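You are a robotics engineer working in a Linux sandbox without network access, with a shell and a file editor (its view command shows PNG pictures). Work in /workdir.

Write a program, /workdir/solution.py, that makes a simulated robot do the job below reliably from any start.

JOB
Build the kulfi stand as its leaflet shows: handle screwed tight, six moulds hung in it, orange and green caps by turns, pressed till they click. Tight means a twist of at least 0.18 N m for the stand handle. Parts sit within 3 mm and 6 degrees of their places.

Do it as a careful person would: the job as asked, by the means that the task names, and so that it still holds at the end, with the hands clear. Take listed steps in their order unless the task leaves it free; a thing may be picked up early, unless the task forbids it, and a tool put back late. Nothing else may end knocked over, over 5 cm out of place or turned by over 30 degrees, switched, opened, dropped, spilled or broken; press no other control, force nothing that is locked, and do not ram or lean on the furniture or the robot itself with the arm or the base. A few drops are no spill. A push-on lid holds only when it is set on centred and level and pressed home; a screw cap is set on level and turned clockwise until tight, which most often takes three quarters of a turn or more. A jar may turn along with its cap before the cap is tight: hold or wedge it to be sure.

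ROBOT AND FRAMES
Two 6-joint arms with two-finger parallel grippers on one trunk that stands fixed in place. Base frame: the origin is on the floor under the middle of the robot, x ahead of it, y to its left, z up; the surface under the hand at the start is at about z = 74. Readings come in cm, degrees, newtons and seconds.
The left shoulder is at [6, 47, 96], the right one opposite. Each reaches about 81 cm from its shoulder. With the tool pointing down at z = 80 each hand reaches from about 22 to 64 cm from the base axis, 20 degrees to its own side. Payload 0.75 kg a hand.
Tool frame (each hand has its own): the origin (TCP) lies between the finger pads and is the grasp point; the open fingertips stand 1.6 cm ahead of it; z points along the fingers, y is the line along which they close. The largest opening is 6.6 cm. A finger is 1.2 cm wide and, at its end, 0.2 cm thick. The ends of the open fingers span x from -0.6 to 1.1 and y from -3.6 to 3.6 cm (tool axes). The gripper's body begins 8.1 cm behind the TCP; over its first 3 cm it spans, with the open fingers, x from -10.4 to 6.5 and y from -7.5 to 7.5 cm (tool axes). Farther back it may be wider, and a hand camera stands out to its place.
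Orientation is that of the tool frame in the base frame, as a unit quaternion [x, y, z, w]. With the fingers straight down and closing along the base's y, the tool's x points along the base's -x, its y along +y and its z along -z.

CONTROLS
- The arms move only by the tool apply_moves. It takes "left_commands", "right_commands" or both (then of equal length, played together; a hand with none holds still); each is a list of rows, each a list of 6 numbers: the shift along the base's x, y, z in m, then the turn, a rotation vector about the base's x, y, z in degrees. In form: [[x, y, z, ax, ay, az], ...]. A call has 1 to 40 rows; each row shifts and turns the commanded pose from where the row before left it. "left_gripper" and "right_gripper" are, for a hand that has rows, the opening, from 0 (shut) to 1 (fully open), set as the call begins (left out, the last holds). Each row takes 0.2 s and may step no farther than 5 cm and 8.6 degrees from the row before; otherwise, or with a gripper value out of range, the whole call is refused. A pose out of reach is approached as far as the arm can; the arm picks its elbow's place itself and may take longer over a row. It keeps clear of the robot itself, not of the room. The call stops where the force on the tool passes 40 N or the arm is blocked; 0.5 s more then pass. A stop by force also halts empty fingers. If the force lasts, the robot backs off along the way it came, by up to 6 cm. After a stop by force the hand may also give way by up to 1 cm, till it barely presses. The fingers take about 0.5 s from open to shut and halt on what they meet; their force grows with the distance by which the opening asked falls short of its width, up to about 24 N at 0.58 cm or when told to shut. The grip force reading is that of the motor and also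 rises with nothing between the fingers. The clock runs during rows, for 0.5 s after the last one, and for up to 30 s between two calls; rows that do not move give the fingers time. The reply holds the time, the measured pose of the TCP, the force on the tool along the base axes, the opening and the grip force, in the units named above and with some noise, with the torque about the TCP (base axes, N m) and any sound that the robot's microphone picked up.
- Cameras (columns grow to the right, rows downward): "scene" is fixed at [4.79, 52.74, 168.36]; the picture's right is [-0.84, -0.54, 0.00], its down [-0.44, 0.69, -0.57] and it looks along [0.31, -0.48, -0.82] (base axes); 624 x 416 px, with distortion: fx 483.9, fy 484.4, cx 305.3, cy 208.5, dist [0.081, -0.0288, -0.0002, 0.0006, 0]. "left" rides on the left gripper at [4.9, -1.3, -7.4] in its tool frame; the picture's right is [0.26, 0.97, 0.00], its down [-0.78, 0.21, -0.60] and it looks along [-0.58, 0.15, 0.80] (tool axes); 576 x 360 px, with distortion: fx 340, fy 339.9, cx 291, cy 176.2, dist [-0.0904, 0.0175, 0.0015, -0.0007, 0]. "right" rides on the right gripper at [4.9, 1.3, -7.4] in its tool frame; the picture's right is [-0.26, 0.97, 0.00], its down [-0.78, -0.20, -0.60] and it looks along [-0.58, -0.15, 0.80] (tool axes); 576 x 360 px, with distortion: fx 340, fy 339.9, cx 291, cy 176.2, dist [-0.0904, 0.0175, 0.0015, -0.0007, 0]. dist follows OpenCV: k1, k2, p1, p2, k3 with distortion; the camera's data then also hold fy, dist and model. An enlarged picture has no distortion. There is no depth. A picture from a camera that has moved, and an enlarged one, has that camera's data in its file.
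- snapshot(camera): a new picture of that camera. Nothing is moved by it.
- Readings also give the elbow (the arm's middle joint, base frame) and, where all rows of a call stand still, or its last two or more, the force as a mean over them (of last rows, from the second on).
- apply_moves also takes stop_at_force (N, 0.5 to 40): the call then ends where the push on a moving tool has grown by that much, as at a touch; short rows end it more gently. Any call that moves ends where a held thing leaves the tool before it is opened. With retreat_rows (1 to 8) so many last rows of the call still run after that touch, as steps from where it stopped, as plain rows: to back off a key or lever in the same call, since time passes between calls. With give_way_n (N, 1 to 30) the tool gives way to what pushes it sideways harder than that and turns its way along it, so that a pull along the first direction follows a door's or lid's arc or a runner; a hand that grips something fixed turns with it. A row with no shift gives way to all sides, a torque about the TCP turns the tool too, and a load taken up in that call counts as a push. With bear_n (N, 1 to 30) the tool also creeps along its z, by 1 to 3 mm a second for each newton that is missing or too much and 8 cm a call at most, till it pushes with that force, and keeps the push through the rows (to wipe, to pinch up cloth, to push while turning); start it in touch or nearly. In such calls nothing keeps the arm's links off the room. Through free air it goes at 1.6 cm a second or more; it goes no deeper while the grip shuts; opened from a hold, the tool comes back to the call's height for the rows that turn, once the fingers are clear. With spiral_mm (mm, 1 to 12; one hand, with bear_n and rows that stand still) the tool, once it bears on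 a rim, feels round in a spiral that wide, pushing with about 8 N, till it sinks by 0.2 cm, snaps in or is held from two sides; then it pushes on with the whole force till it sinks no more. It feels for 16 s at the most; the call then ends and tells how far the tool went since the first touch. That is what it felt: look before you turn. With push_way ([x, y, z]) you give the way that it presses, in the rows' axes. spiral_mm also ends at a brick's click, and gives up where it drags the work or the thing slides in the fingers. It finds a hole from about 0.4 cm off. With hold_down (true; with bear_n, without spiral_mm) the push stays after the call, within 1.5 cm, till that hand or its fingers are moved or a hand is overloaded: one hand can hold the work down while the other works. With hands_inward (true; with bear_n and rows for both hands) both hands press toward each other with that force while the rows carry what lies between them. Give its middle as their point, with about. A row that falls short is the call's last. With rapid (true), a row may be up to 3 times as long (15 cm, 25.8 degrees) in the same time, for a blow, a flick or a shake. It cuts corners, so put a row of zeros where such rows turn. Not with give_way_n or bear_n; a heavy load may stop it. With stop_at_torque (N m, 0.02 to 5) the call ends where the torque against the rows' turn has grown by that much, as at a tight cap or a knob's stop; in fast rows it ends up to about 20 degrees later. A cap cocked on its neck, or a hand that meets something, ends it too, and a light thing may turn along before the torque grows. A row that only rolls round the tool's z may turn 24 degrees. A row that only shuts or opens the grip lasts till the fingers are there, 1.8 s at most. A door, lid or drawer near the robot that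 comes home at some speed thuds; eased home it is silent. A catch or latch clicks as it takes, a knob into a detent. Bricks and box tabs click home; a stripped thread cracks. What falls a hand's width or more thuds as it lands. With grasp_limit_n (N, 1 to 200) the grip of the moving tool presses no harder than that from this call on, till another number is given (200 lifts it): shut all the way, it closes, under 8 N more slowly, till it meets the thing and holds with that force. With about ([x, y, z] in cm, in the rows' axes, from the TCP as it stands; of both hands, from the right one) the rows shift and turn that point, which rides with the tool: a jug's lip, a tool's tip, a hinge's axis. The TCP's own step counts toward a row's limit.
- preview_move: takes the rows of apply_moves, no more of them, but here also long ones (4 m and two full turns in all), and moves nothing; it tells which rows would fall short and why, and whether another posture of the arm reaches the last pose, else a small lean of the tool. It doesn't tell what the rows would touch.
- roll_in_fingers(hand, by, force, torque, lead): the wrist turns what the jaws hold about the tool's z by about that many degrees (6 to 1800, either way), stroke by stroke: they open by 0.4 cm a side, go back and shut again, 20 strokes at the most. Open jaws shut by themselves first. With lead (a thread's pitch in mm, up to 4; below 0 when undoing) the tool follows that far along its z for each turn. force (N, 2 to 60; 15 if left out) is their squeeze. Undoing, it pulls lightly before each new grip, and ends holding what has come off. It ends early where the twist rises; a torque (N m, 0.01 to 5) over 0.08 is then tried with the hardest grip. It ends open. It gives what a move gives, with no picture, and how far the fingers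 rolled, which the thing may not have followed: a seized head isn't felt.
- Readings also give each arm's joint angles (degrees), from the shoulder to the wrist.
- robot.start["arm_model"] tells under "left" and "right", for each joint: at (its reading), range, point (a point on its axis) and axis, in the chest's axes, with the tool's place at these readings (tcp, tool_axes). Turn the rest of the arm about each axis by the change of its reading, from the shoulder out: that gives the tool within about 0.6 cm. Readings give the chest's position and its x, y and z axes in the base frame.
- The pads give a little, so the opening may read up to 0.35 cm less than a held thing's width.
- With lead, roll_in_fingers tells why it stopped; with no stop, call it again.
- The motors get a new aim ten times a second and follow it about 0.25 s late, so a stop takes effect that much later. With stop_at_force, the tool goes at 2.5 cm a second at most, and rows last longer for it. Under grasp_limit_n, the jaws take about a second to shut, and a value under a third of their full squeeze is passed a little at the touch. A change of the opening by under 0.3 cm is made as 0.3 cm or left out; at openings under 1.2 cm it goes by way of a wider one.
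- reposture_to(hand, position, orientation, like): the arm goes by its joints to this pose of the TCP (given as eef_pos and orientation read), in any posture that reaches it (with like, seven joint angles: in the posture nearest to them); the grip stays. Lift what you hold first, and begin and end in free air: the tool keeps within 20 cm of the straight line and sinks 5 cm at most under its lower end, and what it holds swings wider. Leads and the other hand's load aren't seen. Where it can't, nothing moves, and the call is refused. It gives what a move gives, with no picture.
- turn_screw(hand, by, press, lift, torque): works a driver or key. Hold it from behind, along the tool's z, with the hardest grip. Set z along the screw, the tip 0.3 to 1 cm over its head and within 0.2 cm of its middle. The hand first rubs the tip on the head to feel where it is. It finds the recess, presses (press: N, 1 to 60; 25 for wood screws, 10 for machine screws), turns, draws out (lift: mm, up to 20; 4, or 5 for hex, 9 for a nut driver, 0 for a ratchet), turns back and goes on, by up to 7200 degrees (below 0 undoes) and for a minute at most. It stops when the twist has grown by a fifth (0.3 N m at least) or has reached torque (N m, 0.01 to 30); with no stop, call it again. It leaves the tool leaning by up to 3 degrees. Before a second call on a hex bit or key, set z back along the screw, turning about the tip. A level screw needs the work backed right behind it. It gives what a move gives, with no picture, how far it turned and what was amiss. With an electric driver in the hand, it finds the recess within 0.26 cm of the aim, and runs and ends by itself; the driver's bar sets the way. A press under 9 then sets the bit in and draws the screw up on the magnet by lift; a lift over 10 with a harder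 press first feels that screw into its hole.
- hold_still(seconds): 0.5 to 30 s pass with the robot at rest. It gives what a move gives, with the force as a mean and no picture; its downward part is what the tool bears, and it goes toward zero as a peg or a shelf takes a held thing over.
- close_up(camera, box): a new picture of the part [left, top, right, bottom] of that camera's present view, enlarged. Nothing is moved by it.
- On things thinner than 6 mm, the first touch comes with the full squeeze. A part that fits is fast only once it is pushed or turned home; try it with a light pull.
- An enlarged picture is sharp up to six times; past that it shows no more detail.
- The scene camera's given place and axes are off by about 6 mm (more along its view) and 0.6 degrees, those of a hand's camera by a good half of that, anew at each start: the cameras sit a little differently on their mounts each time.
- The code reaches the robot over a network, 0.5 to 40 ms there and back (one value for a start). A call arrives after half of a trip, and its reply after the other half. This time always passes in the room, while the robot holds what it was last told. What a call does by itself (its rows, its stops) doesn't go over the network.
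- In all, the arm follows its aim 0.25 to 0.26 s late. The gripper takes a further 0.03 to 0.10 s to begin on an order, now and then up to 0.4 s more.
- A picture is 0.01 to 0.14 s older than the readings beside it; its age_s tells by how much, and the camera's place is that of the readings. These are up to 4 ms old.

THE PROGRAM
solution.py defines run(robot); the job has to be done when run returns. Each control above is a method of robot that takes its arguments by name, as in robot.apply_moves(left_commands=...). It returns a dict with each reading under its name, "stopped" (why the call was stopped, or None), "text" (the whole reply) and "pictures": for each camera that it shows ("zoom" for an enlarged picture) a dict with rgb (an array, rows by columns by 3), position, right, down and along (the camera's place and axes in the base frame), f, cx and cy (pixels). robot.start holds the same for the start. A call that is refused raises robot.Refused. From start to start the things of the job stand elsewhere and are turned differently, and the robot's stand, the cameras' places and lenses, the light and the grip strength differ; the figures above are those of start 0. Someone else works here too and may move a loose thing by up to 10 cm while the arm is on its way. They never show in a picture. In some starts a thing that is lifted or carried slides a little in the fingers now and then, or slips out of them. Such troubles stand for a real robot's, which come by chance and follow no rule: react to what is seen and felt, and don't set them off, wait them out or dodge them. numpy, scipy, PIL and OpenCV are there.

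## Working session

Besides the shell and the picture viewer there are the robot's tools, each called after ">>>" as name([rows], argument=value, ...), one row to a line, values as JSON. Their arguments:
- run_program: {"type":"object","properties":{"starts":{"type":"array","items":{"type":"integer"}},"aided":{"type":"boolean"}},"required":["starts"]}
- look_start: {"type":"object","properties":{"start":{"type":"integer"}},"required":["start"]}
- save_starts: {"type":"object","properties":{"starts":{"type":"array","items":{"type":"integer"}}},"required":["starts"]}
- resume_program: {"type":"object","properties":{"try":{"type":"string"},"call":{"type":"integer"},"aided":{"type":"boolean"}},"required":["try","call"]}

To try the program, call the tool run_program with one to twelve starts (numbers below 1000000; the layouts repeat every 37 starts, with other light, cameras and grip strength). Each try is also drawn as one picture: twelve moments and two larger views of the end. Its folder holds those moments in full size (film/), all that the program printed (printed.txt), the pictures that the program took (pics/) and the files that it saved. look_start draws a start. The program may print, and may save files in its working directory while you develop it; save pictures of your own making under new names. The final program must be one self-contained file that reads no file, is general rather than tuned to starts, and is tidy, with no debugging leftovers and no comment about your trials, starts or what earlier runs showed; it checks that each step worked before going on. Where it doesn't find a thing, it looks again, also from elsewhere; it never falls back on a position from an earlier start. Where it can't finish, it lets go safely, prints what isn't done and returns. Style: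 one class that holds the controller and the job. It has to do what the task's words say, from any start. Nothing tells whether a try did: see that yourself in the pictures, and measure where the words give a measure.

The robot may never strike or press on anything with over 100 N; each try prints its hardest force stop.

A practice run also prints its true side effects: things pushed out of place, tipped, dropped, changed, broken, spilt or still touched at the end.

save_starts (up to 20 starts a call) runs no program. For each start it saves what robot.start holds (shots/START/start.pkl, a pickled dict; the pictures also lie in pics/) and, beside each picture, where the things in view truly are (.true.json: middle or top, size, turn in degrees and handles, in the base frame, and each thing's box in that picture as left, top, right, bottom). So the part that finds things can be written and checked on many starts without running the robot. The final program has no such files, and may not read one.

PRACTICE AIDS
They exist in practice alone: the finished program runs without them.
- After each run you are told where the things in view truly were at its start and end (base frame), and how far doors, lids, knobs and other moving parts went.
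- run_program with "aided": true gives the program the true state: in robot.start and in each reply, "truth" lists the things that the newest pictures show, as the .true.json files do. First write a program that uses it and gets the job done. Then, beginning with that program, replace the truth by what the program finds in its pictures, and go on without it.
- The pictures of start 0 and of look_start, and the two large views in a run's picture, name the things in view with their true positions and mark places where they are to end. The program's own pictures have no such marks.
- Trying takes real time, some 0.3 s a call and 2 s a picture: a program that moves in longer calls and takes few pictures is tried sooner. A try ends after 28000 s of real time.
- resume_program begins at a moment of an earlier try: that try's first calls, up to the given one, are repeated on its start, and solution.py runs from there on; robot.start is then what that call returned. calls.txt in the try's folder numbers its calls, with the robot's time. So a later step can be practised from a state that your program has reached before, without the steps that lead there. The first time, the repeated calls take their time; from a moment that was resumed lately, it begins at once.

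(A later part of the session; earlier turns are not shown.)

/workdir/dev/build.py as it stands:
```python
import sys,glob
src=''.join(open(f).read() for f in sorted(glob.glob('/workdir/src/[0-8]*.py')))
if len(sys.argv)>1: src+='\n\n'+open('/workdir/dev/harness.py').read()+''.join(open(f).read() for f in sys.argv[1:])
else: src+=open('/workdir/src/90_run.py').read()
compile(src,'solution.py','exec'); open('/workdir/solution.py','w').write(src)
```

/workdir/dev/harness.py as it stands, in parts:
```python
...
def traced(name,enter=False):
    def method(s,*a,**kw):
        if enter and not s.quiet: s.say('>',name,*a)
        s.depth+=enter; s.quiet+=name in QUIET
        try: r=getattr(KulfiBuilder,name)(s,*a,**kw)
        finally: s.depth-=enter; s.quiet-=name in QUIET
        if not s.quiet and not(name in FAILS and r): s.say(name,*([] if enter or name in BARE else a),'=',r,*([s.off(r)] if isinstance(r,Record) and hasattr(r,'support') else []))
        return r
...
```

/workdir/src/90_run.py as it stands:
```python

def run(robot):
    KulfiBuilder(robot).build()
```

>>> run_program(starts=[13,14,15,16,17,18,19,20], aided=true)

```text
start 13: the program ran to its end; ended at 170 s after 140 calls; force stops 0; side effects: kulfi sleeve is still touched; picture: runs/035_start13/film.png
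truly, at the start (base frame, cm): kulfi stand foot middle [49.4, 0.0, 79.1], turned -93.0 degrees; black sleeve middle [27.4, 23.5, 77.7], turned 163.0 degrees; holed disc middle [49.5, -30.6, 75.8], turned -90.0 degrees; kulfi mould middle [37.0, 30.0, 79.5], turned 90.0 degrees; kulfi mould middle [45.0, 30.0, 79.5], turned 90.0 degrees; kulfi mould middle [53.0, 30.0, 79.5], turned 90.0 degrees; kulfi mould middle [40.4, 14.5, 79.1], turned -51.0 degrees; kulfi mould middle [45.0, 22.0, 79.5], turned 90.0 degrees; kulfi mould middle [57.3, 15.7, 79.1], turned 171.0 degrees; stand handle middle [24.3, 18.6, 75.7], turned 153.0 degrees; orange cap middle [26.5, -17.9, 75.4], turned 134.0 degrees; green cap middle [24.7, -42.1, 75.3], turned 105.0 degrees; orange cap middle [23.7, -30.4, 75.3], turned -125.0 degrees; green cap middle [35.9, -22.8, 75.6], turned 90.0 degrees; orange cap middle [33.7, -31.1, 75.6], turned 45.0 degrees; green cap middle [36.0, -38.4, 75.6], turned 90.0 degrees
truly, at the end (base frame, cm): kulfi stand foot middle [29.1, -0.2, 79.1], turned -69.0 degrees; black sleeve middle [27.3, 23.5, 82.1], turned 163.0 degrees; holed disc middle [49.5, -30.6, 75.8], turned -90.0 degrees; kulfi mould middle [37.0, 30.0, 79.5], turned 90.0 degrees; kulfi mould middle [45.0, 30.0, 79.5], turned 90.0 degrees; kulfi mould middle [53.0, 30.0, 79.5], turned 90.0 degrees; kulfi mould middle [40.4, 14.5, 79.1], turned -51.0 degrees; kulfi mould middle [45.0, 22.0, 79.5], turned 90.0 degrees; kulfi mould middle [57.3, 15.7, 79.1], turned 171.0 degrees; stand handle middle [24.3, 18.6, 75.7], turned 154.0 degrees; orange cap middle [26.5, -17.9, 75.4], turned 134.0 degrees; green cap middle [24.7, -42.1, 75.3], turned 105.0 degrees; orange cap middle [23.7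, -30.4, 75.3], turned -125.0 degrees; green cap middle [35.9, -22.8, 75.6], turned 90.0 degrees; orange cap middle [33.7, -31.1, 75.6], turned 45.0 degrees; green cap middle [36.0, -38.4, 75.6], turned 90.0 degrees

start 14: the program ran to its end; ended at 427 s after 256 calls; force stops 0; side effects: kulfi sleeve is still touched; picture: runs/035_start14/film.png
truly, at the start (base frame, cm): kulfi stand foot middle [49.3, 7.8, 79.1], turned 138.0 degrees; black sleeve middle [68.9, 37.2, 76.9], turned -92.0 degrees; holed disc middle [57.7, -21.7, 75.8], turned -89.0 degrees; kulfi mould middle [40.9, 35.1, 76.5], turned -115.0 degrees; kulfi mould middle [54.6, 39.0, 79.5], turned 89.0 degrees; kulfi mould middle [62.6, 38.9, 79.5], turned 89.0 degrees; kulfi mould middle [40.7, 21.7, 76.2], turned -7.0 degrees; kulfi mould middle [49.7, 24.3, 79.1], turned 127.0 degrees; kulfi mould middle [64.1, 24.4, 79.1], turned -150.0 degrees; stand handle middle [35.3, 27.0, 76.1], turned 158.0 degrees; orange cap middle [33.5, -8.0, 75.4], turned -50.0 degrees; green cap middle [35.3, -26.3, 75.6], turned -20.0 degrees; orange cap middle [32.0, -18.3, 75.3], turned -87.0 degrees; green cap middle [45.1, -7.6, 75.6], turned -78.0 degrees; orange cap middle [44.2, -18.9, 75.6], turned 91.0 degrees; green cap middle [44.3, -26.7, 75.6], turned 91.0 degrees
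truly, at the end (base frame, cm): kulfi stand foot middle [38.8, 5.4, 79.1], turned 145.0 degrees; black sleeve middle [68.6, 37.3, 81.1], turned -92.0 degrees; holed disc middle [57.7, -21.7, 75.8], turned -89.0 degrees; kulfi mould middle [40.9, 35.1, 76.5], turned -115.0 degrees; kulfi mould middle [54.6, 39.0, 79.5], turned 89.0 degrees; kulfi mould middle [62.6, 38.9, 79.5], turned 89.0 degrees; kulfi mould middle [40.7, 21.7, 76.2], turned -7.0 degrees; kulfi mould middle [64.1, 24.4, 79.1], turned -150.0 degrees; stand handle middle [35.3, 27.0, 76.1], turned 158.0 degrees; orange cap middle [33.5, -8.0, 75.4], turned -50.0 degrees; green cap middle [35.3, -26.3, 75.6], turned -20.0 degrees; orange cap middle [32.0, -18.3, 75.3], turned -87.0 degrees; green cap middle [45.1, -7.6, 75.6], turned -78.0 degrees; orange cap middle [44.2, -18.9, 75.6], turned 91.0 degrees; green cap middle [44.3, -26.7, 75.6], turned 91.0 degrees; mould board middle [50.0, 35.1, 77.4], turned -91.0 degrees

start 15: the program ran to its end; ended at 169 s after 143 calls; force stops 0; side effects: kulfi sleeve is still touched; picture: runs/035_start15/film.png
truly, at the start (base frame, cm): kulfi stand foot middle [63.8, 5.8, 79.1], turned 102.0 degrees; black sleeve middle [41.2, 29.6, 77.7], turned 103.0 degrees; holed disc middle [64.8, -20.2, 75.8], turned -92.0 degrees; kulfi mould middle [53.4, 38.2, 79.5], turned 88.0 degrees; kulfi mould middle [61.2, 45.6, 79.1], turned -9.0 degrees; kulfi mould middle [70.5, 45.8, 79.1], turned -123.0 degrees; kulfi mould middle [53.2, 30.2, 79.5], turned 88.0 degrees; kulfi mould middle [61.2, 30.0, 79.5], turned 88.0 degrees; kulfi mould middle [69.2, 29.8, 79.5], turned 88.0 degrees; stand handle middle [47.4, 32.9, 76.1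], turned 141.0 degrees; orange cap middle [39.9, -11.4, 75.4], turned 154.0 degrees; green cap middle [40.8, -29.6, 75.6], turned -107.0 degrees; orange cap middle [38.9, -19.2, 75.3], turned 78.0 degrees; green cap middle [51.8, -8.7, 75.6], turned -127.0 degrees; orange cap middle [51.3, -19.7, 75.6], turned 88.0 degrees; green cap middle [51.0, -27.5, 75.6], turned 88.0 degrees
truly, at the end (base frame, cm): kulfi stand foot middle [43.7, 8.8, 79.1], turned 100.0 degrees; black sleeve middle [41.3, 29.5, 82.2], turned 103.0 degrees; holed disc middle [64.8, -20.2, 75.8], turned -92.0 degrees; kulfi mould middle [53.4, 38.2, 79.5], turned 88.0 degrees; kulfi mould middle [61.2, 45.6, 79.1], turned -9.0 degrees; kulfi mould middle [70.5, 45.8, 79.1], turned -123.0 degrees; kulfi mould middle [53.2, 30.2, 79.5], turned 88.0 degrees; kulfi mould middle [61.2, 30.0, 79.5], turned 88.0 degrees; kulfi mould middle [69.2, 29.8, 79.5], turned 88.0 degrees; stand handle middle [47.3, 32.7, 76.1], turned -144.0 degrees; orange cap middle [39.9, -11.4, 75.4], turned 154.0 degrees; green cap middle [40.8, -29.6, 75.6], turned -107.0 degrees; green cap middle [51.8, -8.7, 75.6], turned -127.0 degrees; orange cap middle [51.3, -19.7, 75.6], turned 88.0 degrees; green cap middle [51.0, -27.5, 75.6], turned 88.0 degrees; mould board middle [56.8, 34.1, 77.4], turned -92.0 degrees

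start 16: the program ran to its end; ended at 213 s after 173 calls; force stops 0; side effects: kulfi sleeve is still touched; picture: runs/035_start16/film.png
truly, at the start (base frame, cm): kulfi stand foot middle [45.0, -7.2, 79.1], turned 150.0 degrees; black sleeve middle [63.9, 34.9, 76.9], turned -107.0 degrees; holed disc middle [59.4, -33.1, 75.8], turned -89.0 degrees; kulfi mould middle [47.0, 25.0, 79.5], turned 90.0 degrees; kulfi mould middle [55.0, 25.0, 79.5], turned 90.0 degrees; kulfi mould middle [68.8, 23.2, 78.3], turned 84.0 degrees; kulfi mould middle [49.0, 4.3, 75.7], turned -156.0 degrees; kulfi mould middle [57.2, 10.1, 79.1], turned 78.0 degrees; kulfi mould middle [64.8, 4.2, 75.7], turned -66.0 degrees; stand handle middle [40.6, 10.6, 76.1], turned 75.0 degrees; orange cap middle [37.4, -24.0, 75.6], turned 161.0 degrees; green cap middle [36.0, -43.4, 75.6], turned -34.0 degrees; orange cap middle [38.7, -33.3, 75.6], turned 91.0 degrees; green cap middle [45.8, -25.5, 75.6], turned 91.0 degrees; orange cap middle [45.9, -33.3, 75.6], turned 91.0 degrees; green cap middle [44.0, -40.5, 75.6], turned -26.0 degrees
truly, at the end (base frame, cm): kulfi stand foot middle [38.3, -6.8, 79.1], turned 152.0 degrees; black sleeve middle [63.8, 35.1, 81.0], turned -107.0 degrees; holed disc middle [59.4, -33.1, 75.8], turned -89.0 degrees; kulfi mould middle [47.0, 25.0, 79.5], turned 90.0 degrees; kulfi mould middle [55.0, 25.0, 79.5], turned 90.0 degrees; kulfi mould middle [68.8, 23.2, 78.3], turned 84.0 degrees; kulfi mould middle [49.0, 4.3, 75.7], turned -156.0 degrees; kulfi mould middle [57.2, 10.1, 79.1], turned 78.0 degrees; kulfi mould middle [64.8, 4.2, 75.7], turned -66.0 degrees; stand handle middle [40.6, 10.6, 76.1],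 turned 75.0 degrees; orange cap middle [37.4, -24.0, 75.6], turned 161.0 degrees; green cap middle [36.0, -43.4, 75.6], turned -34.0 degrees; orange cap middle [38.7, -33.3, 75.6], turned 91.0 degrees; green cap middle [45.8, -25.5, 75.6], turned 91.0 degrees; orange cap middle [45.9, -33.3, 75.6], turned 91.0 degrees; green cap middle [44.0, -40.5, 75.6], turned -26.0 degrees

start 17: the program ran to its end; ended at 314 s after 221 calls; force stops 0; side effects: kulfi sleeve is still touched; picture: runs/035_start17/film.png
truly, at the start (base frame, cm): kulfi stand foot middle [53.0, -3.8, 79.1], turned 2.0 degrees; black sleeve middle [46.9, 30.8, 77.7], turned -140.0 degrees; holed disc middle [60.8, -34.9, 75.8], turned -90.0 degrees; kulfi mould middle [47.0, 25.0, 79.5], turned 90.0 degrees; kulfi mould middle [55.0, 25.0, 79.5], turned 90.0 degrees; kulfi mould middle [63.0, 25.0, 79.5], turned 90.0 degrees; kulfi mould middle [52.0, 8.7, 79.1], turned -85.0 degrees; kulfi mould middle [62.8, 4.3, 75.7], turned 32.0 degrees; kulfi mould middle [63.0, 17.0, 79.5], turned 90.0 degrees; stand handle middle [36.2, 19.0, 76.1], turned -4.0 degrees; orange cap middle [35.2, -24.2, 75.3], turned -106.0 degrees; green cap middle [40.2, -42.7, 75.6], turned 90.0 degrees; orange cap middle [40.1, -34.9, 75.6], turned 90.0 degrees; green cap middle [44.7, -24.6, 75.6], turned -105.0 degrees; orange cap middle [47.3, -34.9, 75.6], turned 90.0 degrees; green cap middle [47.4, -42.7, 75.6], turned 90.0 degrees
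truly, at the end (base frame, cm): kulfi stand foot middle [38.6, -4.5, 79.1], turned -10.0 degrees; black sleeve middle [46.7, 30.8, 82.0], turned -140.0 degrees; holed disc middle [60.8, -34.9, 75.8], turned -90.0 degrees; kulfi mould middle [47.0, 25.0, 79.5], turned 90.0 degrees; kulfi mould middle [55.0, 25.0, 79.5], turned 90.0 degrees; kulfi mould middle [63.0, 25.0, 79.5], turned 90.0 degrees; kulfi mould middle [52.0, 8.7, 79.1], turned -85.0 degrees; kulfi mould middle [62.8, 4.3, 75.7], turned 32.0 degrees; kulfi mould middle [63.0, 17.0, 79.5], turned 90.0 degrees; stand handle middle [36.2, 19.0, 76.1], turned -4.0 degrees; orange cap middle [35.2, -24.2, 75.3], turned -106.0 degrees; green cap middle [40.2, -42.7, 75.6], turned 90.0 degrees; orange cap middle [40.1, -34.9, 75.6], turned 90.0 degrees; green cap middle [44.7, -24.6, 75.6], turned -105.0 degrees; orange cap middle [47.3, -34.9, 75.6], turned 90.0 degrees; green cap middle [47.4, -42.7, 75.6], turned 90.0 degrees

start 18: the program ran to its end; ended at 390 s after 249 calls; force stops 0; side effects: kulfi sleeve is still touched; picture: runs/035_start18/film.png
truly, at the start (base frame, cm): kulfi stand foot middle [49.2, -7.6, 79.1], turned 178.0 degrees; black sleeve middle [37.0, 10.3, 77.7], turned -74.0 degrees; holed disc middle [59.1, -34.9, 75.8], turned -91.0 degrees; kulfi mould middle [46.5, 23.2, 79.5], turned 88.0 degrees; kulfi mould middle [54.5, 22.9, 79.5], turned 88.0 degrees; kulfi mould middle [62.5, 22.6, 79.5], turned 88.0 degrees; kulfi mould middle [46.2, 15.2, 79.5], turned 88.0 degrees; kulfi mould middle [49.0, 8.3, 79.1], turned 137.0 degrees; kulfi mould middle [56.6, 7.2, 79.1], turned 13.0 degrees; stand handle middle [39.3, 18.9, 76.1], turned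 89.0 degrees; orange cap middle [33.5, -24.5, 75.3], turned -32.0 degrees; green cap middle [37.8, -45.1, 75.6], turned 92.0 degrees; orange cap middle [38.4, -34.6, 75.6], turned 89.0 degrees; green cap middle [47.2, -21.0, 75.3], turned 176.0 degrees; orange cap middle [45.6, -34.7, 75.6], turned 89.0 degrees; green cap middle [45.5, -42.5, 75.6], turned 89.0 degrees
truly, at the end (base frame, cm): kulfi stand foot middle [38.6, -3.9, 79.1], turned -175.0 degrees; black sleeve middle [36.9, 10.1, 82.1], turned -75.0 degrees; holed disc middle [59.1, -34.9, 75.8], turned -91.0 degrees; kulfi mould middle [46.5, 23.2, 79.5], turned 88.0 degrees; kulfi mould middle [54.5, 22.9, 79.5], turned 88.0 degrees; kulfi mould middle [62.5, 22.6, 79.5], turned 88.0 degrees; kulfi mould middle [46.2, 15.2, 79.5], turned 88.0 degrees; kulfi mould middle [49.0, 8.3, 79.1], turned 137.0 degrees; kulfi mould middle [56.6, 7.2, 79.1], turned 13.0 degrees; stand handle middle [39.3, 18.9, 76.1], turned 89.0 degrees; orange cap middle [33.5, -24.5, 75.3], turned -32.0 degrees; green cap middle [37.8, -45.1, 75.6], turned 92.0 degrees; orange cap middle [38.4, -34.6, 75.6], turned 89.0 degrees; green cap middle [47.2, -21.0, 75.3], turned 176.0 degrees; orange cap middle [45.6, -34.7, 75.6], turned 89.0 degrees; green cap middle [45.5, -42.5, 75.6], turned 89.0 degrees

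start 19: the program ran to its end; ended at 176 s after 136 calls; force stops 0; side effects: kulfi cap0 is still touched; picture: runs/035_start19/film.png
truly, at the start (base frame, cm): kulfi stand foot middle [60.9, -10.5, 79.1], turned -3.0 degrees; black sleeve middle [41.8, 6.7, 75.0], turned 115.0 degrees; holed disc middle [68.0, -35.0, 75.8], turned -90.0 degrees; kulfi mould middle [58.0, 24.4, 79.5], turned 90.0 degrees; kulfi mould middle [64.7, 34.8, 76.1], turned -1.0 degrees; kulfi mould middle [74.0, 24.4, 79.5], turned 90.0 degrees; kulfi mould middle [61.7, 4.4, 76.0], turned 175.0 degrees; kulfi mould middle [66.0, 16.4, 79.5], turned 90.0 degrees; kulfi mould middle [74.0, 16.4, 79.5], turned 90.0 degrees; stand handle middle [48.6, 9.2, 75.7], turned -87.0 degrees; orange cap middle [47.4, -21.2, 75.3], turned -81.0 degrees; green cap middle [43.5, -46.6, 75.3], turned 94.0 degrees; orange cap middle [47.3, -35.0, 75.6], turned 90.0 degrees; green cap middle [54.5, -27.2, 75.6], turned 90.0 degrees; orange cap middle [54.5, -35.0, 75.6], turned 90.0 degrees; green cap middle [54.8, -45.6, 75.6], turned -17.0 degrees
truly, at the end (base frame, cm): kulfi stand foot middle [60.9, -10.5, 79.1], turned -3.0 degrees; black sleeve middle [41.8, 6.7, 75.0], turned 115.0 degrees; holed disc middle [67.8, -34.8, 75.8], turned -89.0 degrees; kulfi mould middle [58.0, 24.4, 79.5], turned 90.0 degrees; kulfi mould middle [64.7, 34.8, 76.1], turned -1.0 degrees; kulfi mould middle [74.0, 24.4, 79.5], turned 90.0 degrees; kulfi mould middle [61.7, 4.4, 76.0], turned 175.0 degrees; kulfi mould middle [66.0, 16.4, 79.5], turned 90.0 degrees; kulfi mould middle [74.0, 16.4, 79.5], turned 90.0 degrees; stand handle middle [48.6, 9.2, 75.7], turned -87.0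 degrees; orange cap middle [47.4, -21.3, 79.8], turned -84.0 degrees; green cap middle [43.5, -46.6, 75.3], turned 94.0 degrees; orange cap middle [47.1, -35.0, 75.6], turned 90.0 degrees; green cap middle [54.2, -27.2, 75.6], turned 91.0 degrees; orange cap middle [54.3, -35.0, 75.6], turned 91.0 degrees; green cap middle [54.7, -45.6, 75.6], turned -17.0 degrees

start 20: the program ran to its end; ended at 217 s after 180 calls; force stops 0; side effects: kulfi sleeve is still touched; picture: runs/035_start20/film.png
truly, at the start (base frame, cm): kulfi stand foot middle [44.2, -4.3, 79.1], turned 55.0 degrees; holed disc middle [47.7, -35.5, 75.8], turned -1.0 degrees; kulfi mould middle [37.0, 30.0, 79.5], turned 90.0 degrees; kulfi mould middle [45.0, 30.0, 79.5], turned 90.0 degrees; kulfi mould middle [61.7, 26.0, 75.7], turned -116.0 degrees; kulfi mould middle [37.0, 22.0, 79.5], turned 90.0 degrees; kulfi mould middle [45.2, 15.2, 79.1], turned 26.0 degrees; kulfi mould middle [56.8, 14.6, 79.1], turned -149.0 degrees; stand handle middle [29.3, 14.6, 75.7], turned -101.0 degrees; orange cap middle [27.3, -22.2, 75.6], turned 90.0 degrees; green cap middle [27.3, -37.8, 75.6], turned 90.0 degrees; orange cap middle [27.3, -30.0, 75.6], turned 90.0 degrees; green cap middle [34.5, -22.2, 75.6], turned 90.0 degrees; orange cap middle [34.5, -30.0, 75.6], turned 90.0 degrees; green cap middle [34.5, -37.8, 75.6], turned 90.0 degrees; cap board middle [40.5, -30.0, 74.4], turned -90.0 degrees
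truly, at the end (base frame, cm): kulfi stand foot middle [28.4, -2.1, 79.1], turned 72.0 degrees; black sleeve middle [47.4, 37.1, 82.3], turned -150.0 degrees; holed disc middle [47.7, -35.5, 75.8], turned -1.0 degrees; kulfi mould middle [37.0, 30.0, 79.5], turned 90.0 degrees; kulfi mould middle [45.0, 30.0, 79.5], turned 90.0 degrees; kulfi mould middle [61.7, 26.0, 75.7], turned -116.0 degrees; kulfi mould middle [37.0, 22.0, 79.5], turned 90.0 degrees; kulfi mould middle [45.2, 15.2, 79.1], turned 26.0 degrees; kulfi mould middle [56.8, 14.6, 79.1], turned -149.0 degrees; stand handle middle [29.3, 14.6, 75.7], turned -101.0 degrees; orange cap middle [27.3, -22.2, 75.6], turned 90.0 degrees; green cap middle [27.3, -37.8, 75.6], turned 90.0 degrees; orange cap middle [27.3, -30.0, 75.6], turned 90.0 degrees; green cap middle [34.5, -22.2, 75.6], turned 90.0 degrees; orange cap middle [34.5, -30.0, 75.6], turned 90.0 degrees; green cap middle [34.5, -37.8, 75.6], turned 90.0 degrees
```

```bash
cd /workdir && grep -v '^$' runs/035_start13/printed.txt | tail -8 | cut -c1-200; grep -n 'arm.support' src/*.py | cut -c1-170
```

```text
  File "solution.py", line 2222, in off
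    def off(s,p): t=s.tru(p); return 'off%s tilt%s'%(middle_of(p)-t['centre'],t['tilt'])
                    ~~~~~^^^
  File "solution.py", line 2220, in tru
    T=[t for t in s.latest if 'centre' in t and p.kind in t['name']]
                                                ^^^^^^
AttributeError: 'types.SimpleNamespace' object has no attribute 'kind'
[140 170s] real 497 s, cpu 94 s
src/65_handling.py:199:        arm.held, arm.width, arm.support, arm.sure, part.place = part, arm.gap, 0.0, True, 'hand'
src/65_handling.py:230:        if found.support < max(SURE[guess.kind] + 0.05, arm.support - 0.15):
src/65_handling.py:235:        arm.hold, arm.support = seen_from(found, tcp, frame), found.support
```

```bash
cd /workdir && sed -i "s/if isinstance(r,Record) and hasattr(r,'support') else/if isinstance(r,Record) and hasattr(r,'support') and hasattr(r,'kind') else/" dev/harness.py && python3 dev/build.py dev/full.py && grep -c "hasattr(r,'kind')" solution.py
```

```text
1
```

>>> run_program(starts=[13,14,15,16,17,18,19,20], aided=true)

```text
start 13: the program ran to its end; ended at 1122 s after 960 calls; force stops 0; side effects: none; picture: runs/036_start13/film.png
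truly, at the start (base frame, cm): kulfi stand foot middle [49.4, 0.0, 79.1], turned -93.0 degrees; black sleeve middle [27.4, 23.5, 77.7], turned 163.0 degrees; holed disc middle [49.5, -30.6, 75.8], turned -90.0 degrees; kulfi mould middle [37.0, 30.0, 79.5], turned 90.0 degrees; kulfi mould middle [45.0, 30.0, 79.5], turned 90.0 degrees; kulfi mould middle [53.0, 30.0, 79.5], turned 90.0 degrees; kulfi mould middle [40.4, 14.5, 79.1], turned -51.0 degrees; kulfi mould middle [45.0, 22.0, 79.5], turned 90.0 degrees; kulfi mould middle [57.3, 15.7, 79.1], turned 171.0 degrees; stand handle middle [24.3, 18.6, 75.7], turned 153.0 degrees; orange cap middle [26.5, -17.9, 75.4], turned 134.0 degrees; green cap middle [24.7, -42.1, 75.3], turned 105.0 degrees; orange cap middle [23.7, -30.4, 75.3], turned -125.0 degrees; green cap middle [35.9, -22.8, 75.6], turned 90.0 degrees; orange cap middle [33.7, -31.1, 75.6], turned 45.0 degrees; green cap middle [36.0, -38.4, 75.6], turned 90.0 degrees
truly, at the end (base frame, cm): kulfi stand foot middle [28.8, -0.3, 79.1], turned -91.0 degrees; holed disc middle [28.8, -0.3, 82.0], turned -64.0 degrees; kulfi mould middle [34.9, -0.8, 80.1], turned 152.0 degrees; kulfi mould middle [31.5, -5.9, 80.1], turned 89.0 degrees; kulfi mould middle [25.4, -5.4, 80.1], turned 22.0 degrees; kulfi mould middle [26.0, 5.2, 80.1], turned -82.0 degrees; kulfi mould middle [22.6, 0.1, 80.1], turned 108.0 degrees; kulfi mould middle [32.3, 4.9, 80.1], turned 77.0 degrees; stand handle middle [28.8, -0.3, 87.2], turned -44.0 degrees; orange cap middle [34.9, -0.8, 84.0], turned 155.0 degrees; green cap middle [31.5, -5.9, 84.0], turned 8.0 degrees; orange cap middle [25.4, -5.4, 84.0], turned 173.0 degrees; green cap middle [22.6, 0.1, 84.0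], turned 37.0 degrees; orange cap middle [26.0, 5.2, 84.0], turned -41.0 degrees; green cap middle [32.3, 4.9, 84.0], turned -32.0 degrees; red tiffin tin middle [27.9, 55.2, 76.3], turned -90.0 degrees

start 14: the program ran to its end; ended at 3116 s after 2001 calls; force stops 0; side effects: none; picture: runs/036_start14/film.png
truly, at the start (base frame, cm): kulfi stand foot middle [49.3, 7.8, 79.1], turned 138.0 degrees; black sleeve middle [68.9, 37.2, 76.9], turned -92.0 degrees; holed disc middle [57.7, -21.7, 75.8], turned -89.0 degrees; kulfi mould middle [40.9, 35.1, 76.5], turned -115.0 degrees; kulfi mould middle [54.6, 39.0, 79.5], turned 89.0 degrees; kulfi mould middle [62.6, 38.9, 79.5], turned 89.0 degrees; kulfi mould middle [40.7, 21.7, 76.2], turned -7.0 degrees; kulfi mould middle [49.7, 24.3, 79.1], turned 127.0 degrees; kulfi mould middle [64.1, 24.4, 79.1], turned -150.0 degrees; stand handle middle [35.3, 27.0, 76.1], turned 158.0 degrees; orange cap middle [33.5, -8.0, 75.4], turned -50.0 degrees; green cap middle [35.3, -26.3, 75.6], turned -20.0 degrees; orange cap middle [32.0, -18.3, 75.3], turned -87.0 degrees; green cap middle [45.1, -7.6, 75.6], turned -78.0 degrees; orange cap middle [44.2, -18.9, 75.6], turned 91.0 degrees; green cap middle [44.3, -26.7, 75.6], turned 91.0 degrees
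truly, at the end (base frame, cm): kulfi stand foot middle [40.0, 4.7, 79.1], turned 83.0 degrees; holed disc middle [40.0, 4.7, 82.0], turned -116.0 degrees; kulfi mould middle [36.7, 9.9, 80.1], turned -93.0 degrees; kulfi mould middle [33.9, 4.3, 80.1], turned 12.0 degrees; kulfi mould middle [43.5, -0.5, 80.1], turned 69.0 degrees; kulfi mould middle [42.9, 10.3, 80.1], turned -82.0 degrees; kulfi mould middle [37.3, -0.8, 80.1], turned 80.0 degrees; kulfi mould middle [46.3, 5.1, 80.1], turned 146.0 degrees; stand handle middle [40.0, 4.7, 87.2], turned 19.0 degrees; orange cap middle [36.7, 9.9, 84.0], turned -47.0 degrees; green cap middle [35.0, -26.2, 75.6], turned -19.0 degrees; orange cap middle [31.7, -18.3, 75.4], turned -86.0 degrees; green cap middle [44.7, -7.5, 75.6], turned -78.0 degrees; orange cap middle [36.1, -13.9, 75.6], turned -16.0 degrees; green cap middle [44.0, -26.6, 75.6], turned 92.0 degrees; cap board middle [49.7, -18.6, 74.4], turned -88.0 degrees

start 15: the program ran to its end; ended at 1315 s after 1015 calls; force stops 0; side effects: none; picture: runs/036_start15/film.png
truly, at the start (base frame, cm): kulfi stand foot middle [63.8, 5.8, 79.1], turned 102.0 degrees; black sleeve middle [41.2, 29.6, 77.7], turned 103.0 degrees; holed disc middle [64.8, -20.2, 75.8], turned -92.0 degrees; kulfi mould middle [53.4, 38.2, 79.5], turned 88.0 degrees; kulfi mould middle [61.2, 45.6, 79.1], turned -9.0 degrees; kulfi mould middle [70.5, 45.8, 79.1], turned -123.0 degrees; kulfi mould middle [53.2, 30.2, 79.5], turned 88.0 degrees; kulfi mould middle [61.2, 30.0, 79.5], turned 88.0 degrees; kulfi mould middle [69.2, 29.8, 79.5], turned 88.0 degrees; stand handle middle [47.4, 32.9, 76.1], turned 141.0 degrees; orange cap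 middle [39.9, -11.4, 75.4], turned 154.0 degrees; green cap middle [40.8, -29.6, 75.6], turned -107.0 degrees; orange cap middle [38.9, -19.2, 75.3], turned 78.0 degrees; green cap middle [51.8, -8.7, 75.6], turned -127.0 degrees; orange cap middle [51.3, -19.7, 75.6], turned 88.0 degrees; green cap middle [51.0, -27.5, 75.6], turned 88.0 degrees
truly, at the end (base frame, cm): kulfi stand foot middle [43.6, 8.5, 79.1], turned 103.0 degrees; holed disc middle [43.5, 8.5, 82.0], turned -56.0 degrees; kulfi mould middle [40.9, 2.9, 80.1], turned 14.0 degrees; kulfi mould middle [40.1, 13.5, 80.1], turned -54.0 degrees; kulfi mould middle [49.8, 8.8, 80.1], turned 125.0 degrees; kulfi mould middle [37.4, 8.0, 80.1], turned 66.0 degrees; kulfi mould middle [47.1, 3.3, 80.1], turned 164.0 degrees; kulfi mould middle [46.4, 14.0, 80.1], turned 20.0 degrees; stand handle middle [43.6, 8.5, 87.2], turned 179.0 degrees; orange cap middle [49.8, 8.8, 84.0], turned 97.0 degrees; green cap middle [47.1, 3.3, 84.0], turned 139.0 degrees; orange cap middle [40.1, 13.5, 84.0], turned -72.0 degrees; green cap middle [37.4, 8.0, 84.0], turned -114.0 degrees; orange cap middle [40.9, 2.9, 84.0], turned -16.0 degrees; green cap middle [46.4, 14.0, 84.0], turned 174.0 degrees; red tiffin tin middle [42.9, 65.2, 76.3], turned -90.0 degrees

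start 16: the program ran to its end; ended at 2453 s after 1635 calls; force stops 0; side effects: none; picture: runs/036_start16/film.png
truly, at the start (base frame, cm): kulfi stand foot middle [45.0, -7.2, 79.1], turned 150.0 degrees; black sleeve middle [63.9, 34.9, 76.9], turned -107.0 degrees; holed disc middle [59.4, -33.1, 75.8], turned -89.0 degrees; kulfi mould middle [47.0, 25.0, 79.5], turned 90.0 degrees; kulfi mould middle [55.0, 25.0, 79.5], turned 90.0 degrees; kulfi mould middle [68.8, 23.2, 78.3], turned 84.0 degrees; kulfi mould middle [49.0, 4.3, 75.7], turned -156.0 degrees; kulfi mould middle [57.2, 10.1, 79.1], turned 78.0 degrees; kulfi mould middle [64.8, 4.2, 75.7], turned -66.0 degrees; stand handle middle [40.6, 10.6, 76.1], turned 75.0 degrees; orange cap middle [37.4, -24.0, 75.6], turned 161.0 degrees; green cap middle [36.0, -43.4, 75.6], turned -34.0 degrees; orange cap middle [38.7, -33.3, 75.6], turned 91.0 degrees; green cap middle [45.8, -25.5, 75.6], turned 91.0 degrees; orange cap middle [45.9, -33.3, 75.6], turned 91.0 degrees; green cap middle [44.0, -40.5, 75.6], turned -26.0 degrees
truly, at the end (base frame, cm): kulfi stand foot middle [38.6, -7.8, 79.1], turned 152.0 degrees; holed disc middle [38.6, -7.8, 82.0], turned -58.0 degrees; kulfi mould middle [44.7, -7.5, 80.1], turned 139.0 degrees; kulfi mould middle [35.3, -2.5, 80.1], turned 97.0 degrees; kulfi mould middle [41.9, -12.9, 80.1], turned -154.0 degrees; kulfi mould middle [32.4, -8.0, 80.1], turned 86.0 degrees; kulfi mould middle [41.4, -2.4, 80.1], turned 178.0 degrees; kulfi mould middle [64.8, 4.2, 75.8], turned -66.0 degrees; stand handle middle [38.6, -7.8, 87.2], turned 99.0 degrees; orange cap middle [37.4, -24.0, 75.6], turned 161.0 degrees; green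 cap middle [36.0, -43.4, 75.6], turned -34.0 degrees; orange cap middle [38.7, -33.3, 75.6], turned 91.0 degrees; green cap middle [45.8, -25.5, 75.6], turned 91.0 degrees; orange cap middle [45.9, -33.3, 75.6], turned 91.0 degrees; green cap middle [44.0, -40.5, 75.6], turned -26.0 degrees; red tiffin tin middle [37.9, 50.2, 76.3], turned -90.0 degrees

start 17: the program ran to its end; ended at 2238 s after 1516 calls; force stops 0; side effects: none; picture: runs/036_start17/film.png
truly, at the start (base frame, cm): kulfi stand foot middle [53.0, -3.8, 79.1], turned 2.0 degrees; black sleeve middle [46.9, 30.8, 77.7], turned -140.0 degrees; holed disc middle [60.8, -34.9, 75.8], turned -90.0 degrees; kulfi mould middle [47.0, 25.0, 79.5], turned 90.0 degrees; kulfi mould middle [55.0, 25.0, 79.5], turned 90.0 degrees; kulfi mould middle [63.0, 25.0, 79.5], turned 90.0 degrees; kulfi mould middle [52.0, 8.7, 79.1], turned -85.0 degrees; kulfi mould middle [62.8, 4.3, 75.7], turned 32.0 degrees; kulfi mould middle [63.0, 17.0, 79.5], turned 90.0 degrees; stand handle middle [36.2, 19.0, 76.1], turned -4.0 degrees; orange cap middle [35.2, -24.2, 75.3], turned -106.0 degrees; green cap middle [40.2, -42.7, 75.6], turned 90.0 degrees; orange cap middle [40.1, -34.9, 75.6], turned 90.0 degrees; green cap middle [44.7, -24.6, 75.6], turned -105.0 degrees; orange cap middle [47.3, -34.9, 75.6], turned 90.0 degrees; green cap middle [47.4, -42.7, 75.6], turned 90.0 degrees
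truly, at the end (base frame, cm): kulfi stand foot middle [38.5, -5.4, 79.1], turned -5.0 degrees; holed disc middle [38.5, -5.4, 82.0], turned -167.0 degrees; kulfi mould middle [36.7, -11.3, 80.1], turned 171.0 degrees; kulfi mould middle [32.4, -6.8, 80.1], turned 88.0 degrees; kulfi mould middle [44.5, -4.0, 80.1], turned 76.0 degrees; kulfi mould middle [42.8, -9.9, 80.1], turned -1.0 degrees; kulfi mould middle [34.3, -0.9, 80.1], turned 21.0 degrees; kulfi mould middle [40.2, 0.5, 80.1], turned 18.0 degrees; stand handle middle [38.5, -5.4, 87.2], turned 43.0 degrees; orange cap middle [32.4, -6.8, 84.0], turned 29.0 degrees; green cap middle [34.3, -0.9, 84.0], turned -155.0 degrees; orange cap middle [50.2, -5.1, 74.8], turned -117.0 degrees; green cap middle [44.5, -4.0, 84.0], turned -110.0 degrees; orange cap middle [40.2, 0.5, 84.0], turned -166.0 degrees; green cap middle [36.7, -11.3, 84.0], turned -89.0 degrees; red tiffin tin middle [37.9, 50.2, 76.3], turned -90.0 degrees

start 18: the program ran to its end; ended at 1287 s after 1005 calls; force stops 0; side effects: none; picture: runs/036_start18/film.png
truly, at the start (base frame, cm): kulfi stand foot middle [49.2, -7.6, 79.1], turned 178.0 degrees; black sleeve middle [37.0, 10.3, 77.7], turned -74.0 degrees; holed disc middle [59.1, -34.9, 75.8], turned -91.0 degrees; kulfi mould middle [46.5, 23.2, 79.5], turned 88.0 degrees; kulfi mould middle [54.5, 22.9, 79.5], turned 88.0 degrees; kulfi mould middle [62.5, 22.6, 79.5], turned 88.0 degrees; kulfi mould middle [46.2, 15.2, 79.5], turned 88.0 degrees; kulfi mould middle [49.0, 8.3, 79.1], turned 137.0 degrees; kulfi mould middle [56.6, 7.2, 79.1], turned 13.0 degrees; stand handle middle [39.3, 18.9, 76.1], turned 89.0 degrees; orange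 cap middle [33.5, -24.5, 75.3], turned -32.0 degrees; green cap middle [37.8, -45.1, 75.6], turned 92.0 degrees; orange cap middle [38.4, -34.6, 75.6], turned 89.0 degrees; green cap middle [47.2, -21.0, 75.3], turned 176.0 degrees; orange cap middle [45.6, -34.7, 75.6], turned 89.0 degrees; green cap middle [45.5, -42.5, 75.6], turned 89.0 degrees
truly, at the end (base frame, cm): kulfi stand foot middle [38.9, -4.3, 79.1], turned -171.0 degrees; holed disc middle [38.8, -4.3, 82.0], turned -48.0 degrees; kulfi mould middle [37.0, -10.2, 80.1], turned 171.0 degrees; kulfi mould middle [34.7, 0.2, 80.1], turned 51.0 degrees; kulfi mould middle [40.8, 1.5, 80.1], turned 65.0 degrees; kulfi mould middle [32.7, -5.6, 80.1], turned 87.0 degrees; kulfi mould middle [43.1, -9.0, 80.1], turned -139.0 degrees; kulfi mould middle [44.9, -3.0, 80.1], turned -59.0 degrees; stand handle middle [38.9, -4.3, 87.2], turned 44.0 degrees; orange cap middle [37.0, -10.2, 84.0], turned -145.0 degrees; green cap middle [32.7, -5.6, 84.0], turned 126.0 degrees; orange cap middle [34.7, 0.2, 84.0], turned -150.0 degrees; green cap middle [43.1, -9.0, 84.0], turned -142.0 degrees; orange cap middle [44.9, -3.0, 84.0], turned 65.0 degrees; green cap middle [40.8, 1.5, 84.0], turned 117.0 degrees; red tiffin tin middle [37.9, 50.2, 76.3], turned -90.0 degrees

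start 19: the program ran to its end; ended at 1688 s after 1038 calls; force stops 0; side effects: none; picture: runs/036_start19/film.png
truly, at the start (base frame, cm): kulfi stand foot middle [60.9, -10.5, 79.1], turned -3.0 degrees; black sleeve middle [41.8, 6.7, 75.0], turned 115.0 degrees; holed disc middle [68.0, -35.0, 75.8], turned -90.0 degrees; kulfi mould middle [58.0, 24.4, 79.5], turned 90.0 degrees; kulfi mould middle [64.7, 34.8, 76.1], turned -1.0 degrees; kulfi mould middle [74.0, 24.4, 79.5], turned 90.0 degrees; kulfi mould middle [61.7, 4.4, 76.0], turned 175.0 degrees; kulfi mould middle [66.0, 16.4, 79.5], turned 90.0 degrees; kulfi mould middle [74.0, 16.4, 79.5], turned 90.0 degrees; stand handle middle [48.6, 9.2, 75.7], turned -87.0 degrees; orange cap middle [47.4, -21.2, 75.3], turned -81.0 degrees; green cap middle [43.5, -46.6, 75.3], turned 94.0 degrees; orange cap middle [47.3, -35.0, 75.6], turned 90.0 degrees; green cap middle [54.5, -27.2, 75.6], turned 90.0 degrees; orange cap middle [54.5, -35.0, 75.6], turned 90.0 degrees; green cap middle [54.8, -45.6, 75.6], turned -17.0 degrees
truly, at the end (base frame, cm): kulfi stand foot middle [48.2, -13.8, 79.1], turned 11.0 degrees; black sleeve middle [48.1, -13.8, 78.1], turned -179.0 degrees; holed disc middle [48.2, -13.8, 82.0], turned -58.0 degrees; kulfi mould middle [45.0, -8.5, 80.1], turned 136.0 degrees; kulfi mould middle [51.1, -8.2, 80.1], turned -169.0 degrees; kulfi mould middle [42.1, -13.9, 80.1], turned 43.0 degrees; kulfi mould middle [61.7, 4.4, 76.0], turned 174.0 degrees; kulfi mould middle [54.4, -13.6, 80.1], turned -128.0 degrees; kulfi mould middle [51.4, -19.0, 80.1], turned -102.0 degrees; stand handle middle [48.2, -13.8, 87.2], turned -96.0 degrees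; orange cap middle [61.0, -44.7, 75.6], turned -161.0 degrees; green cap middle [43.5, -46.6, 75.3], turned 94.0 degrees; orange cap middle [47.3, -35.0, 75.6], turned 90.0 degrees; green cap middle [54.5, -27.2, 75.6], turned 90.0 degrees; orange cap middle [54.5, -35.0, 75.6], turned 90.0 degrees; green cap middle [54.8, -45.6, 75.6], turned -17.0 degrees

start 20: the program ran to its end; ended at 1132 s after 985 calls; force stops 0; side effects: none; picture: runs/036_start20/film.png
truly, at the start (base frame, cm): kulfi stand foot middle [44.2, -4.3, 79.1], turned 55.0 degrees; holed disc middle [47.7, -35.5, 75.8], turned -1.0 degrees; kulfi mould middle [37.0, 30.0, 79.5], turned 90.0 degrees; kulfi mould middle [45.0, 30.0, 79.5], turned 90.0 degrees; kulfi mould middle [61.7, 26.0, 75.7], turned -116.0 degrees; kulfi mould middle [37.0, 22.0, 79.5], turned 90.0 degrees; kulfi mould middle [45.2, 15.2, 79.1], turned 26.0 degrees; kulfi mould middle [56.8, 14.6, 79.1], turned -149.0 degrees; stand handle middle [29.3, 14.6, 75.7], turned -101.0 degrees; orange cap middle [27.3, -22.2, 75.6], turned 90.0 degrees; green cap middle [27.3, -37.8, 75.6], turned 90.0 degrees; orange cap middle [27.3, -30.0, 75.6], turned 90.0 degrees; green cap middle [34.5, -22.2, 75.6], turned 90.0 degrees; orange cap middle [34.5, -30.0, 75.6], turned 90.0 degrees; green cap middle [34.5, -37.8, 75.6], turned 90.0 degrees; cap board middle [40.5, -30.0, 74.4], turned -90.0 degrees
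truly, at the end (base frame, cm): kulfi stand foot middle [28.9, -1.4, 79.1], turned 68.0 degrees; holed disc middle [28.9, -1.4, 82.0], turned 52.0 degrees; kulfi mould middle [35.0, -2.3, 80.1], turned 150.0 degrees; kulfi mould middle [22.8, -0.6, 80.1], turned 84.0 degrees; kulfi mould middle [31.1, -7.1, 80.1], turned 14.0 degrees; kulfi mould middle [25.1, -6.3, 80.1], turned -9.0 degrees; kulfi mould middle [26.6, 4.3, 80.1], turned -4.0 degrees; kulfi mould middle [32.8, 3.5, 80.1], turned 159.0 degrees; stand handle middle [28.9, -1.4, 87.2], turned 49.0 degrees; orange cap middle [32.8, 3.5, 84.0], turned 121.0 degrees; green cap middle [35.0, -2.3, 84.0], turned 52.0 degrees; orange cap middle [31.1, -7.1, 84.0], turned 61.0 degrees; green cap middle [25.1, -6.3, 84.0], turned 134.0 degrees; orange cap middle [22.8, -0.6, 84.0], turned -90.0 degrees; green cap middle [26.6, 4.3, 84.0], turned -168.0 degrees; red tiffin tin middle [27.9, 55.2, 76.3], turned -90.0 degrees
```

```bash
cd /workdir; ls -la runs/036_start14/ | head -8; N=26 ./a 036 14 16 19
```

```text
total 125620
drwxr-xr-x  4 agent agent      4096 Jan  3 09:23 .
drwxr-xr-x 86 agent agent      4096 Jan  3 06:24 ..
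-rw-r--r--  1 agent agent     49708 Jan  1  1970 calls.txt
-rw-r--r--  1 agent agent    612973 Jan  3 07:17 ck_1161_press.pkl
-rw-r--r--  1 agent agent    612179 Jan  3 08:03 ck_1403_press.pkl
-rw-r--r--  1 agent agent    610886 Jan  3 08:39 ck_1650_press.pkl
-rw-r--r--  1 agent agent    612051 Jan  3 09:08 ck_1896_press.pkl
== 14
[98 95s] stock sleeve:lost
[391 538s] sinks_over = False
[402 545s] sinks_over = False
[517 665s] STOPPED apply_moves stopped in row 10 (left hand): the torque grew by the amount asked; the command
[541 678s] tighten left = 0.05
[565 706s] STOPPED apply_moves stopped in row 3 (left hand): the torque grew by the amount asked; the commande
[589 719s] tighten left = 0.42
[623 762s] measure_stand = False
[699 879s] measure_stand = False
[719 907s] grip = False
[905 1142s] plan_move = None
[905 1142s] cap_mould = False
[914 1188s] plan_move = None
[1153 1622s] cap_mould = False
 if s.n>s.limit: raise RuntimeError('too many calls')
RuntimeError: too many calls
[2001 3116s] real 10713 s, cpu 5829 s
== 16
[98 92s] stock mould:doubtful mould:doubtful
[353 528s] sinks_over = False
[364 534s] sinks_over = False
[552 712s] STOPPED apply_moves stopped in row 5 (left hand): the held thing left the tool; the commanded pose 
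[552 712s] travel left [48.46 45.1 50.46 36.77 65.9 111.42] = False
[553 713s] still_holds left = False
[553 713s] bring = None
[553 713s] thread = False
[749 940s] STOPPED apply_moves stopped in row 15 (right hand): the torque grew by the amount asked; the comman
[753 942s] tighten right = 0.39
[867 1112s] plan_move = None
[937 1217s] plan_move = None
[1067 1467s] hang_mould = False
[1078 1510s] grip = False
[1114 1548s] hang_mould = False
[1218 1744s] STOPPED apply_moves stopped in row 6 (right hand): the held thing left the tool; the commanded po
[1218 1744s] travel right [59.5 20.85 91. -7.91 57. 32.48] = False
[1219 1745s] still_holds right = False
[1219 1745s] bring = None
Not done: hang the moulds, press the caps on
[1635 2453s] VERDICT s1 d1 h1 m5 c0 
[1635 2453s] real 15344 s, cpu 10807 s
== 19
[98 94s] stock mould:doubtful
[122 163s] > put_aside orange cap[48.09 -21.65 75.33] t12.6 *
[154 194s] put_aside = True
[392 501s] STOPPED apply_moves stopped in row 15 (right hand): the torque grew by the amount asked; the comman
[400 505s] tighten right = 0.39
[449 560s] plan_move = None
[513 664s] plan_move = None
[652 969s] grip = False
[724 1116s] hang_mould = False
[766 1191s] hang_mould = False
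Not done: hang the moulds, press the caps on
[1038 1688s] VERDICT s1 d1 h1 m5 c0 
[1038 1688s] real 9115 s, cpu 5181 s
```

```bash
cd /workdir && W=150 ./q 036 14 895 1165 'candidates\|look_at\|CHECKP\|stand fit\|lift = True' | head -70
```

```text
[895 1135s] lower [37.16 10.15 82.99] 2.50 = 0.49 F [-4. 4.4 13.1]
[897 1137s] HEARD snap
[897 1137s] lower [37.16 10.15 82.99] 5.00 = 0.37 F [-2.5 3.5 16.8]
[899 1138s] lower [37.16 10.15 83.39] = -0.01 F [-2.6 3.8 3.9]
[899 1138s] press_home = True
[905 1142s] release left 5.90 = pic905
[905 1142s] cap_mould = True
[905 1142s] > cap_mould
[905 1142s] > fetch [green cap[44.96 -26.34 75.77] t1.0, green cap[45.7 -7.18 75.71] t0.8 ..3] [green cap[43.28 10.61 84.09] t0.0]
[905 1142s] plan_move = None
[905 1142s] fetch = None
[905 1142s] cap_mould = False
[914 1188s] measure_stand = True
[914 1188s] > cap_mould
[914 1188s] > fetch [green cap[44.96 -26.34 75.77] t1.0, green cap[45.7 -7.18 75.71] t0.8 ..3] [green cap[43.32 10.61 84.01] t0.0]
[914 1188s] plan_move = None
[914 1188s] plan_clearing = plan(0.20 visit(right lean-0 tilt1 az-143 c0.10 o6.4) -> visit(right lean-0 tilt0 az-135 c0.10 o6.4))
[914 1188s] > take orange cap[44.78 -18.53 75.76] t1.2 visit(right lean-0 tilt1 az-143 c0.10 o6.4)
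[918 1223s] rate orange cap[44.7 -18.56 75.76] t3.7 s0.95 r1.58 d0.04 n80 [0.5 0.34 0.16]
[921 1224s] rate orange cap[44.68 -18.56 75.78] t0.2 s0.90 r1.57 d0.02 n202 [0.48 0.34 0.18]
[930 1232s] grip = True
[932 1234s] take = True
[932 1234s] > set_down right [orange cap[36.42 -13.77 75.6] t0.0]
[933 1234s] measure_hold = orange cap[45.04 -18.56 80.38] t0.6 s0.88 d0.03 off[0.54 0.34 0.08] tilt1
[938 1249s] measure_hold = orange cap[36.42 -13.69 79.53] t0.8 s0.83 d0.03 off[0.52 0.31 0.13] tilt1
[938 1249s] bring = visit(right lean-0 tilt0 az90 c0.42 o6.4)
[938 1249s] > put right orange cap[36.42 -13.77 75.6] t0.0 6.40
[944 1254s] lower [36.42 -13.77 74.65] = 0.33 F [0.6 0.3 6.2]
[950 1257s] release right 6.40 = pic950
[950 1257s] rate orange cap[36.5 -13.72 75.81] t3.5 s0.88 r1.46 d0.04 n84 [0.5 0.38 0.21]
[950 1257s] put = True
[950 1257s] set_down = True
[950 1257s] plan_move = None
[950 1257s] plan_clearing = plan(0.22 visit(right lean-0 tilt3 az-130 c0.12 o6.4) -> visit(right lean-0 tilt0 az-135 c0.10 o6.4))
[950 1257s] > take orange cap[36.5 -13.72 75.81] t3.5 visit(right lean-0 tilt3 az-130 c0.12 o6.4)
[953 1293s] rate orange cap[36.46 -13.77 75.8] t2.6 s0.92 r1.54 d0.04 n91 [0.46 0.33 0.2]
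[956 1294s] rate orange cap[36.47 -13.76 75.8] t0.3 s0.85 r1.50 d0.02 n214 [0.47 0.34 0.2]
[963 1300s] grip = True
[965 1302s] take = True
[965 1302s] > set_down right [orange cap[36.42 -13.77 75.6] t0.0]
[966 1302s] measure_hold = orange cap[36.54 -13.76 80.32] t0.4 s0.90 d0.03 off[0.54 0.34 0.12] tilt0
[969 1303s] measure_hold = orange cap[36.35 -13.9 79.41] t0.1 s0.91 d0.03 off[0.45 0.3 0.21] tilt0
[969 1303s] bring = visit(right lean-0 tilt0 az-135 c0.10 o6.4)
[969 1303s] > put right orange cap[36.42 -13.77 75.6] t0.0 6.40
[973 1307s] lower [36.42 -13.77 74.65] = 0.34 F [-1.7 -1.3 9.]
[979 1311s] release right 6.40 = pic979
[979 1311s] rate orange cap[36.38 -13.77 75.78] t2.9 s0.92 r1.52 d0.04 n82 [0.48 0.33 0.18]
[979 1311s] put = True
[979 1311s] set_down = True
[979 1311s] plan_move = None
[979 1311s] plan_clearing = plan(0.22 visit(right lean-0 tilt3 az-133 c0.12 o6.4) -> visit(right lean-0 tilt0 az-135 c0.10 o6.4))
[979 1311s] > take orange cap[36.38 -13.77 75.78] t2.9 visit(right lean-0 tilt3 az-133 c0.12 o6.4)
[982 1342s] rate orange cap[36.37 -13.8 75.84] t0.2 s0.88 r1.47 d0.04 n100 [0.47 0.3 0.24]
[985 1344s] rate orange cap[36.38 -13.78 75.81] t0.2 s0.86 r1.50 d0.02 n220 [0.48 0.32 0.21]
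[990 1349s] grip = True
[992 1351s] take = True
[992 1351s] > set_down right [orange cap[36.42 -13.77 75.6] t0.0]
[993 1351s] measure_hold = orange cap[36.52 -13.61 80.38] t0.2 s0.90 d0.03 off[0.52 0.29 0.18] tilt0
[996 1358s] measure_hold = orange cap[36.51 -13.82 79.53] t0.9 s0.83 d0.03 off[0.51 0.28 0.13] tilt1
[996 1358s] bring = visit(right lean0 tilt0 az90 c0.39 o6.4)
[996 1358s] > put right orange cap[36.42 -13.77 75.6] t0.0 6.40
[1002 1363s] lower [36.42 -13.77 74.65] = 0.31 F [-3.9 -4.2 7.4]
[1008 1367s] release right 6.40 = pic1008
[1008 1367s] rate orange cap[36.43 -13.68 75.84] t2.9 s0.91 r1.53 d0.04 n95 [0.53 0.32 0.24]
[1008 1367s] put = True
[1008 1367s] set_down = True
[1008 1367s] plan_move = None
[1008 1367s] plan_clearing = plan(0.22 visit(right lean-0 tilt3 az-127 c0.12 o6.4) -> visit(right lean-0 tilt0 az-135 c0.10 o6.4))
[1008 1367s] > take orange cap[36.43 -13.68 75.84] t2.9 visit(right lean-0 tilt3 az-127 c0.12 o6.4)
[1011 1402s] rate orange cap[36.39 -13.72 75.8] t3.0 s0.96 r1.59 d0.04 n84 [0.49 0.28 0.2]
```

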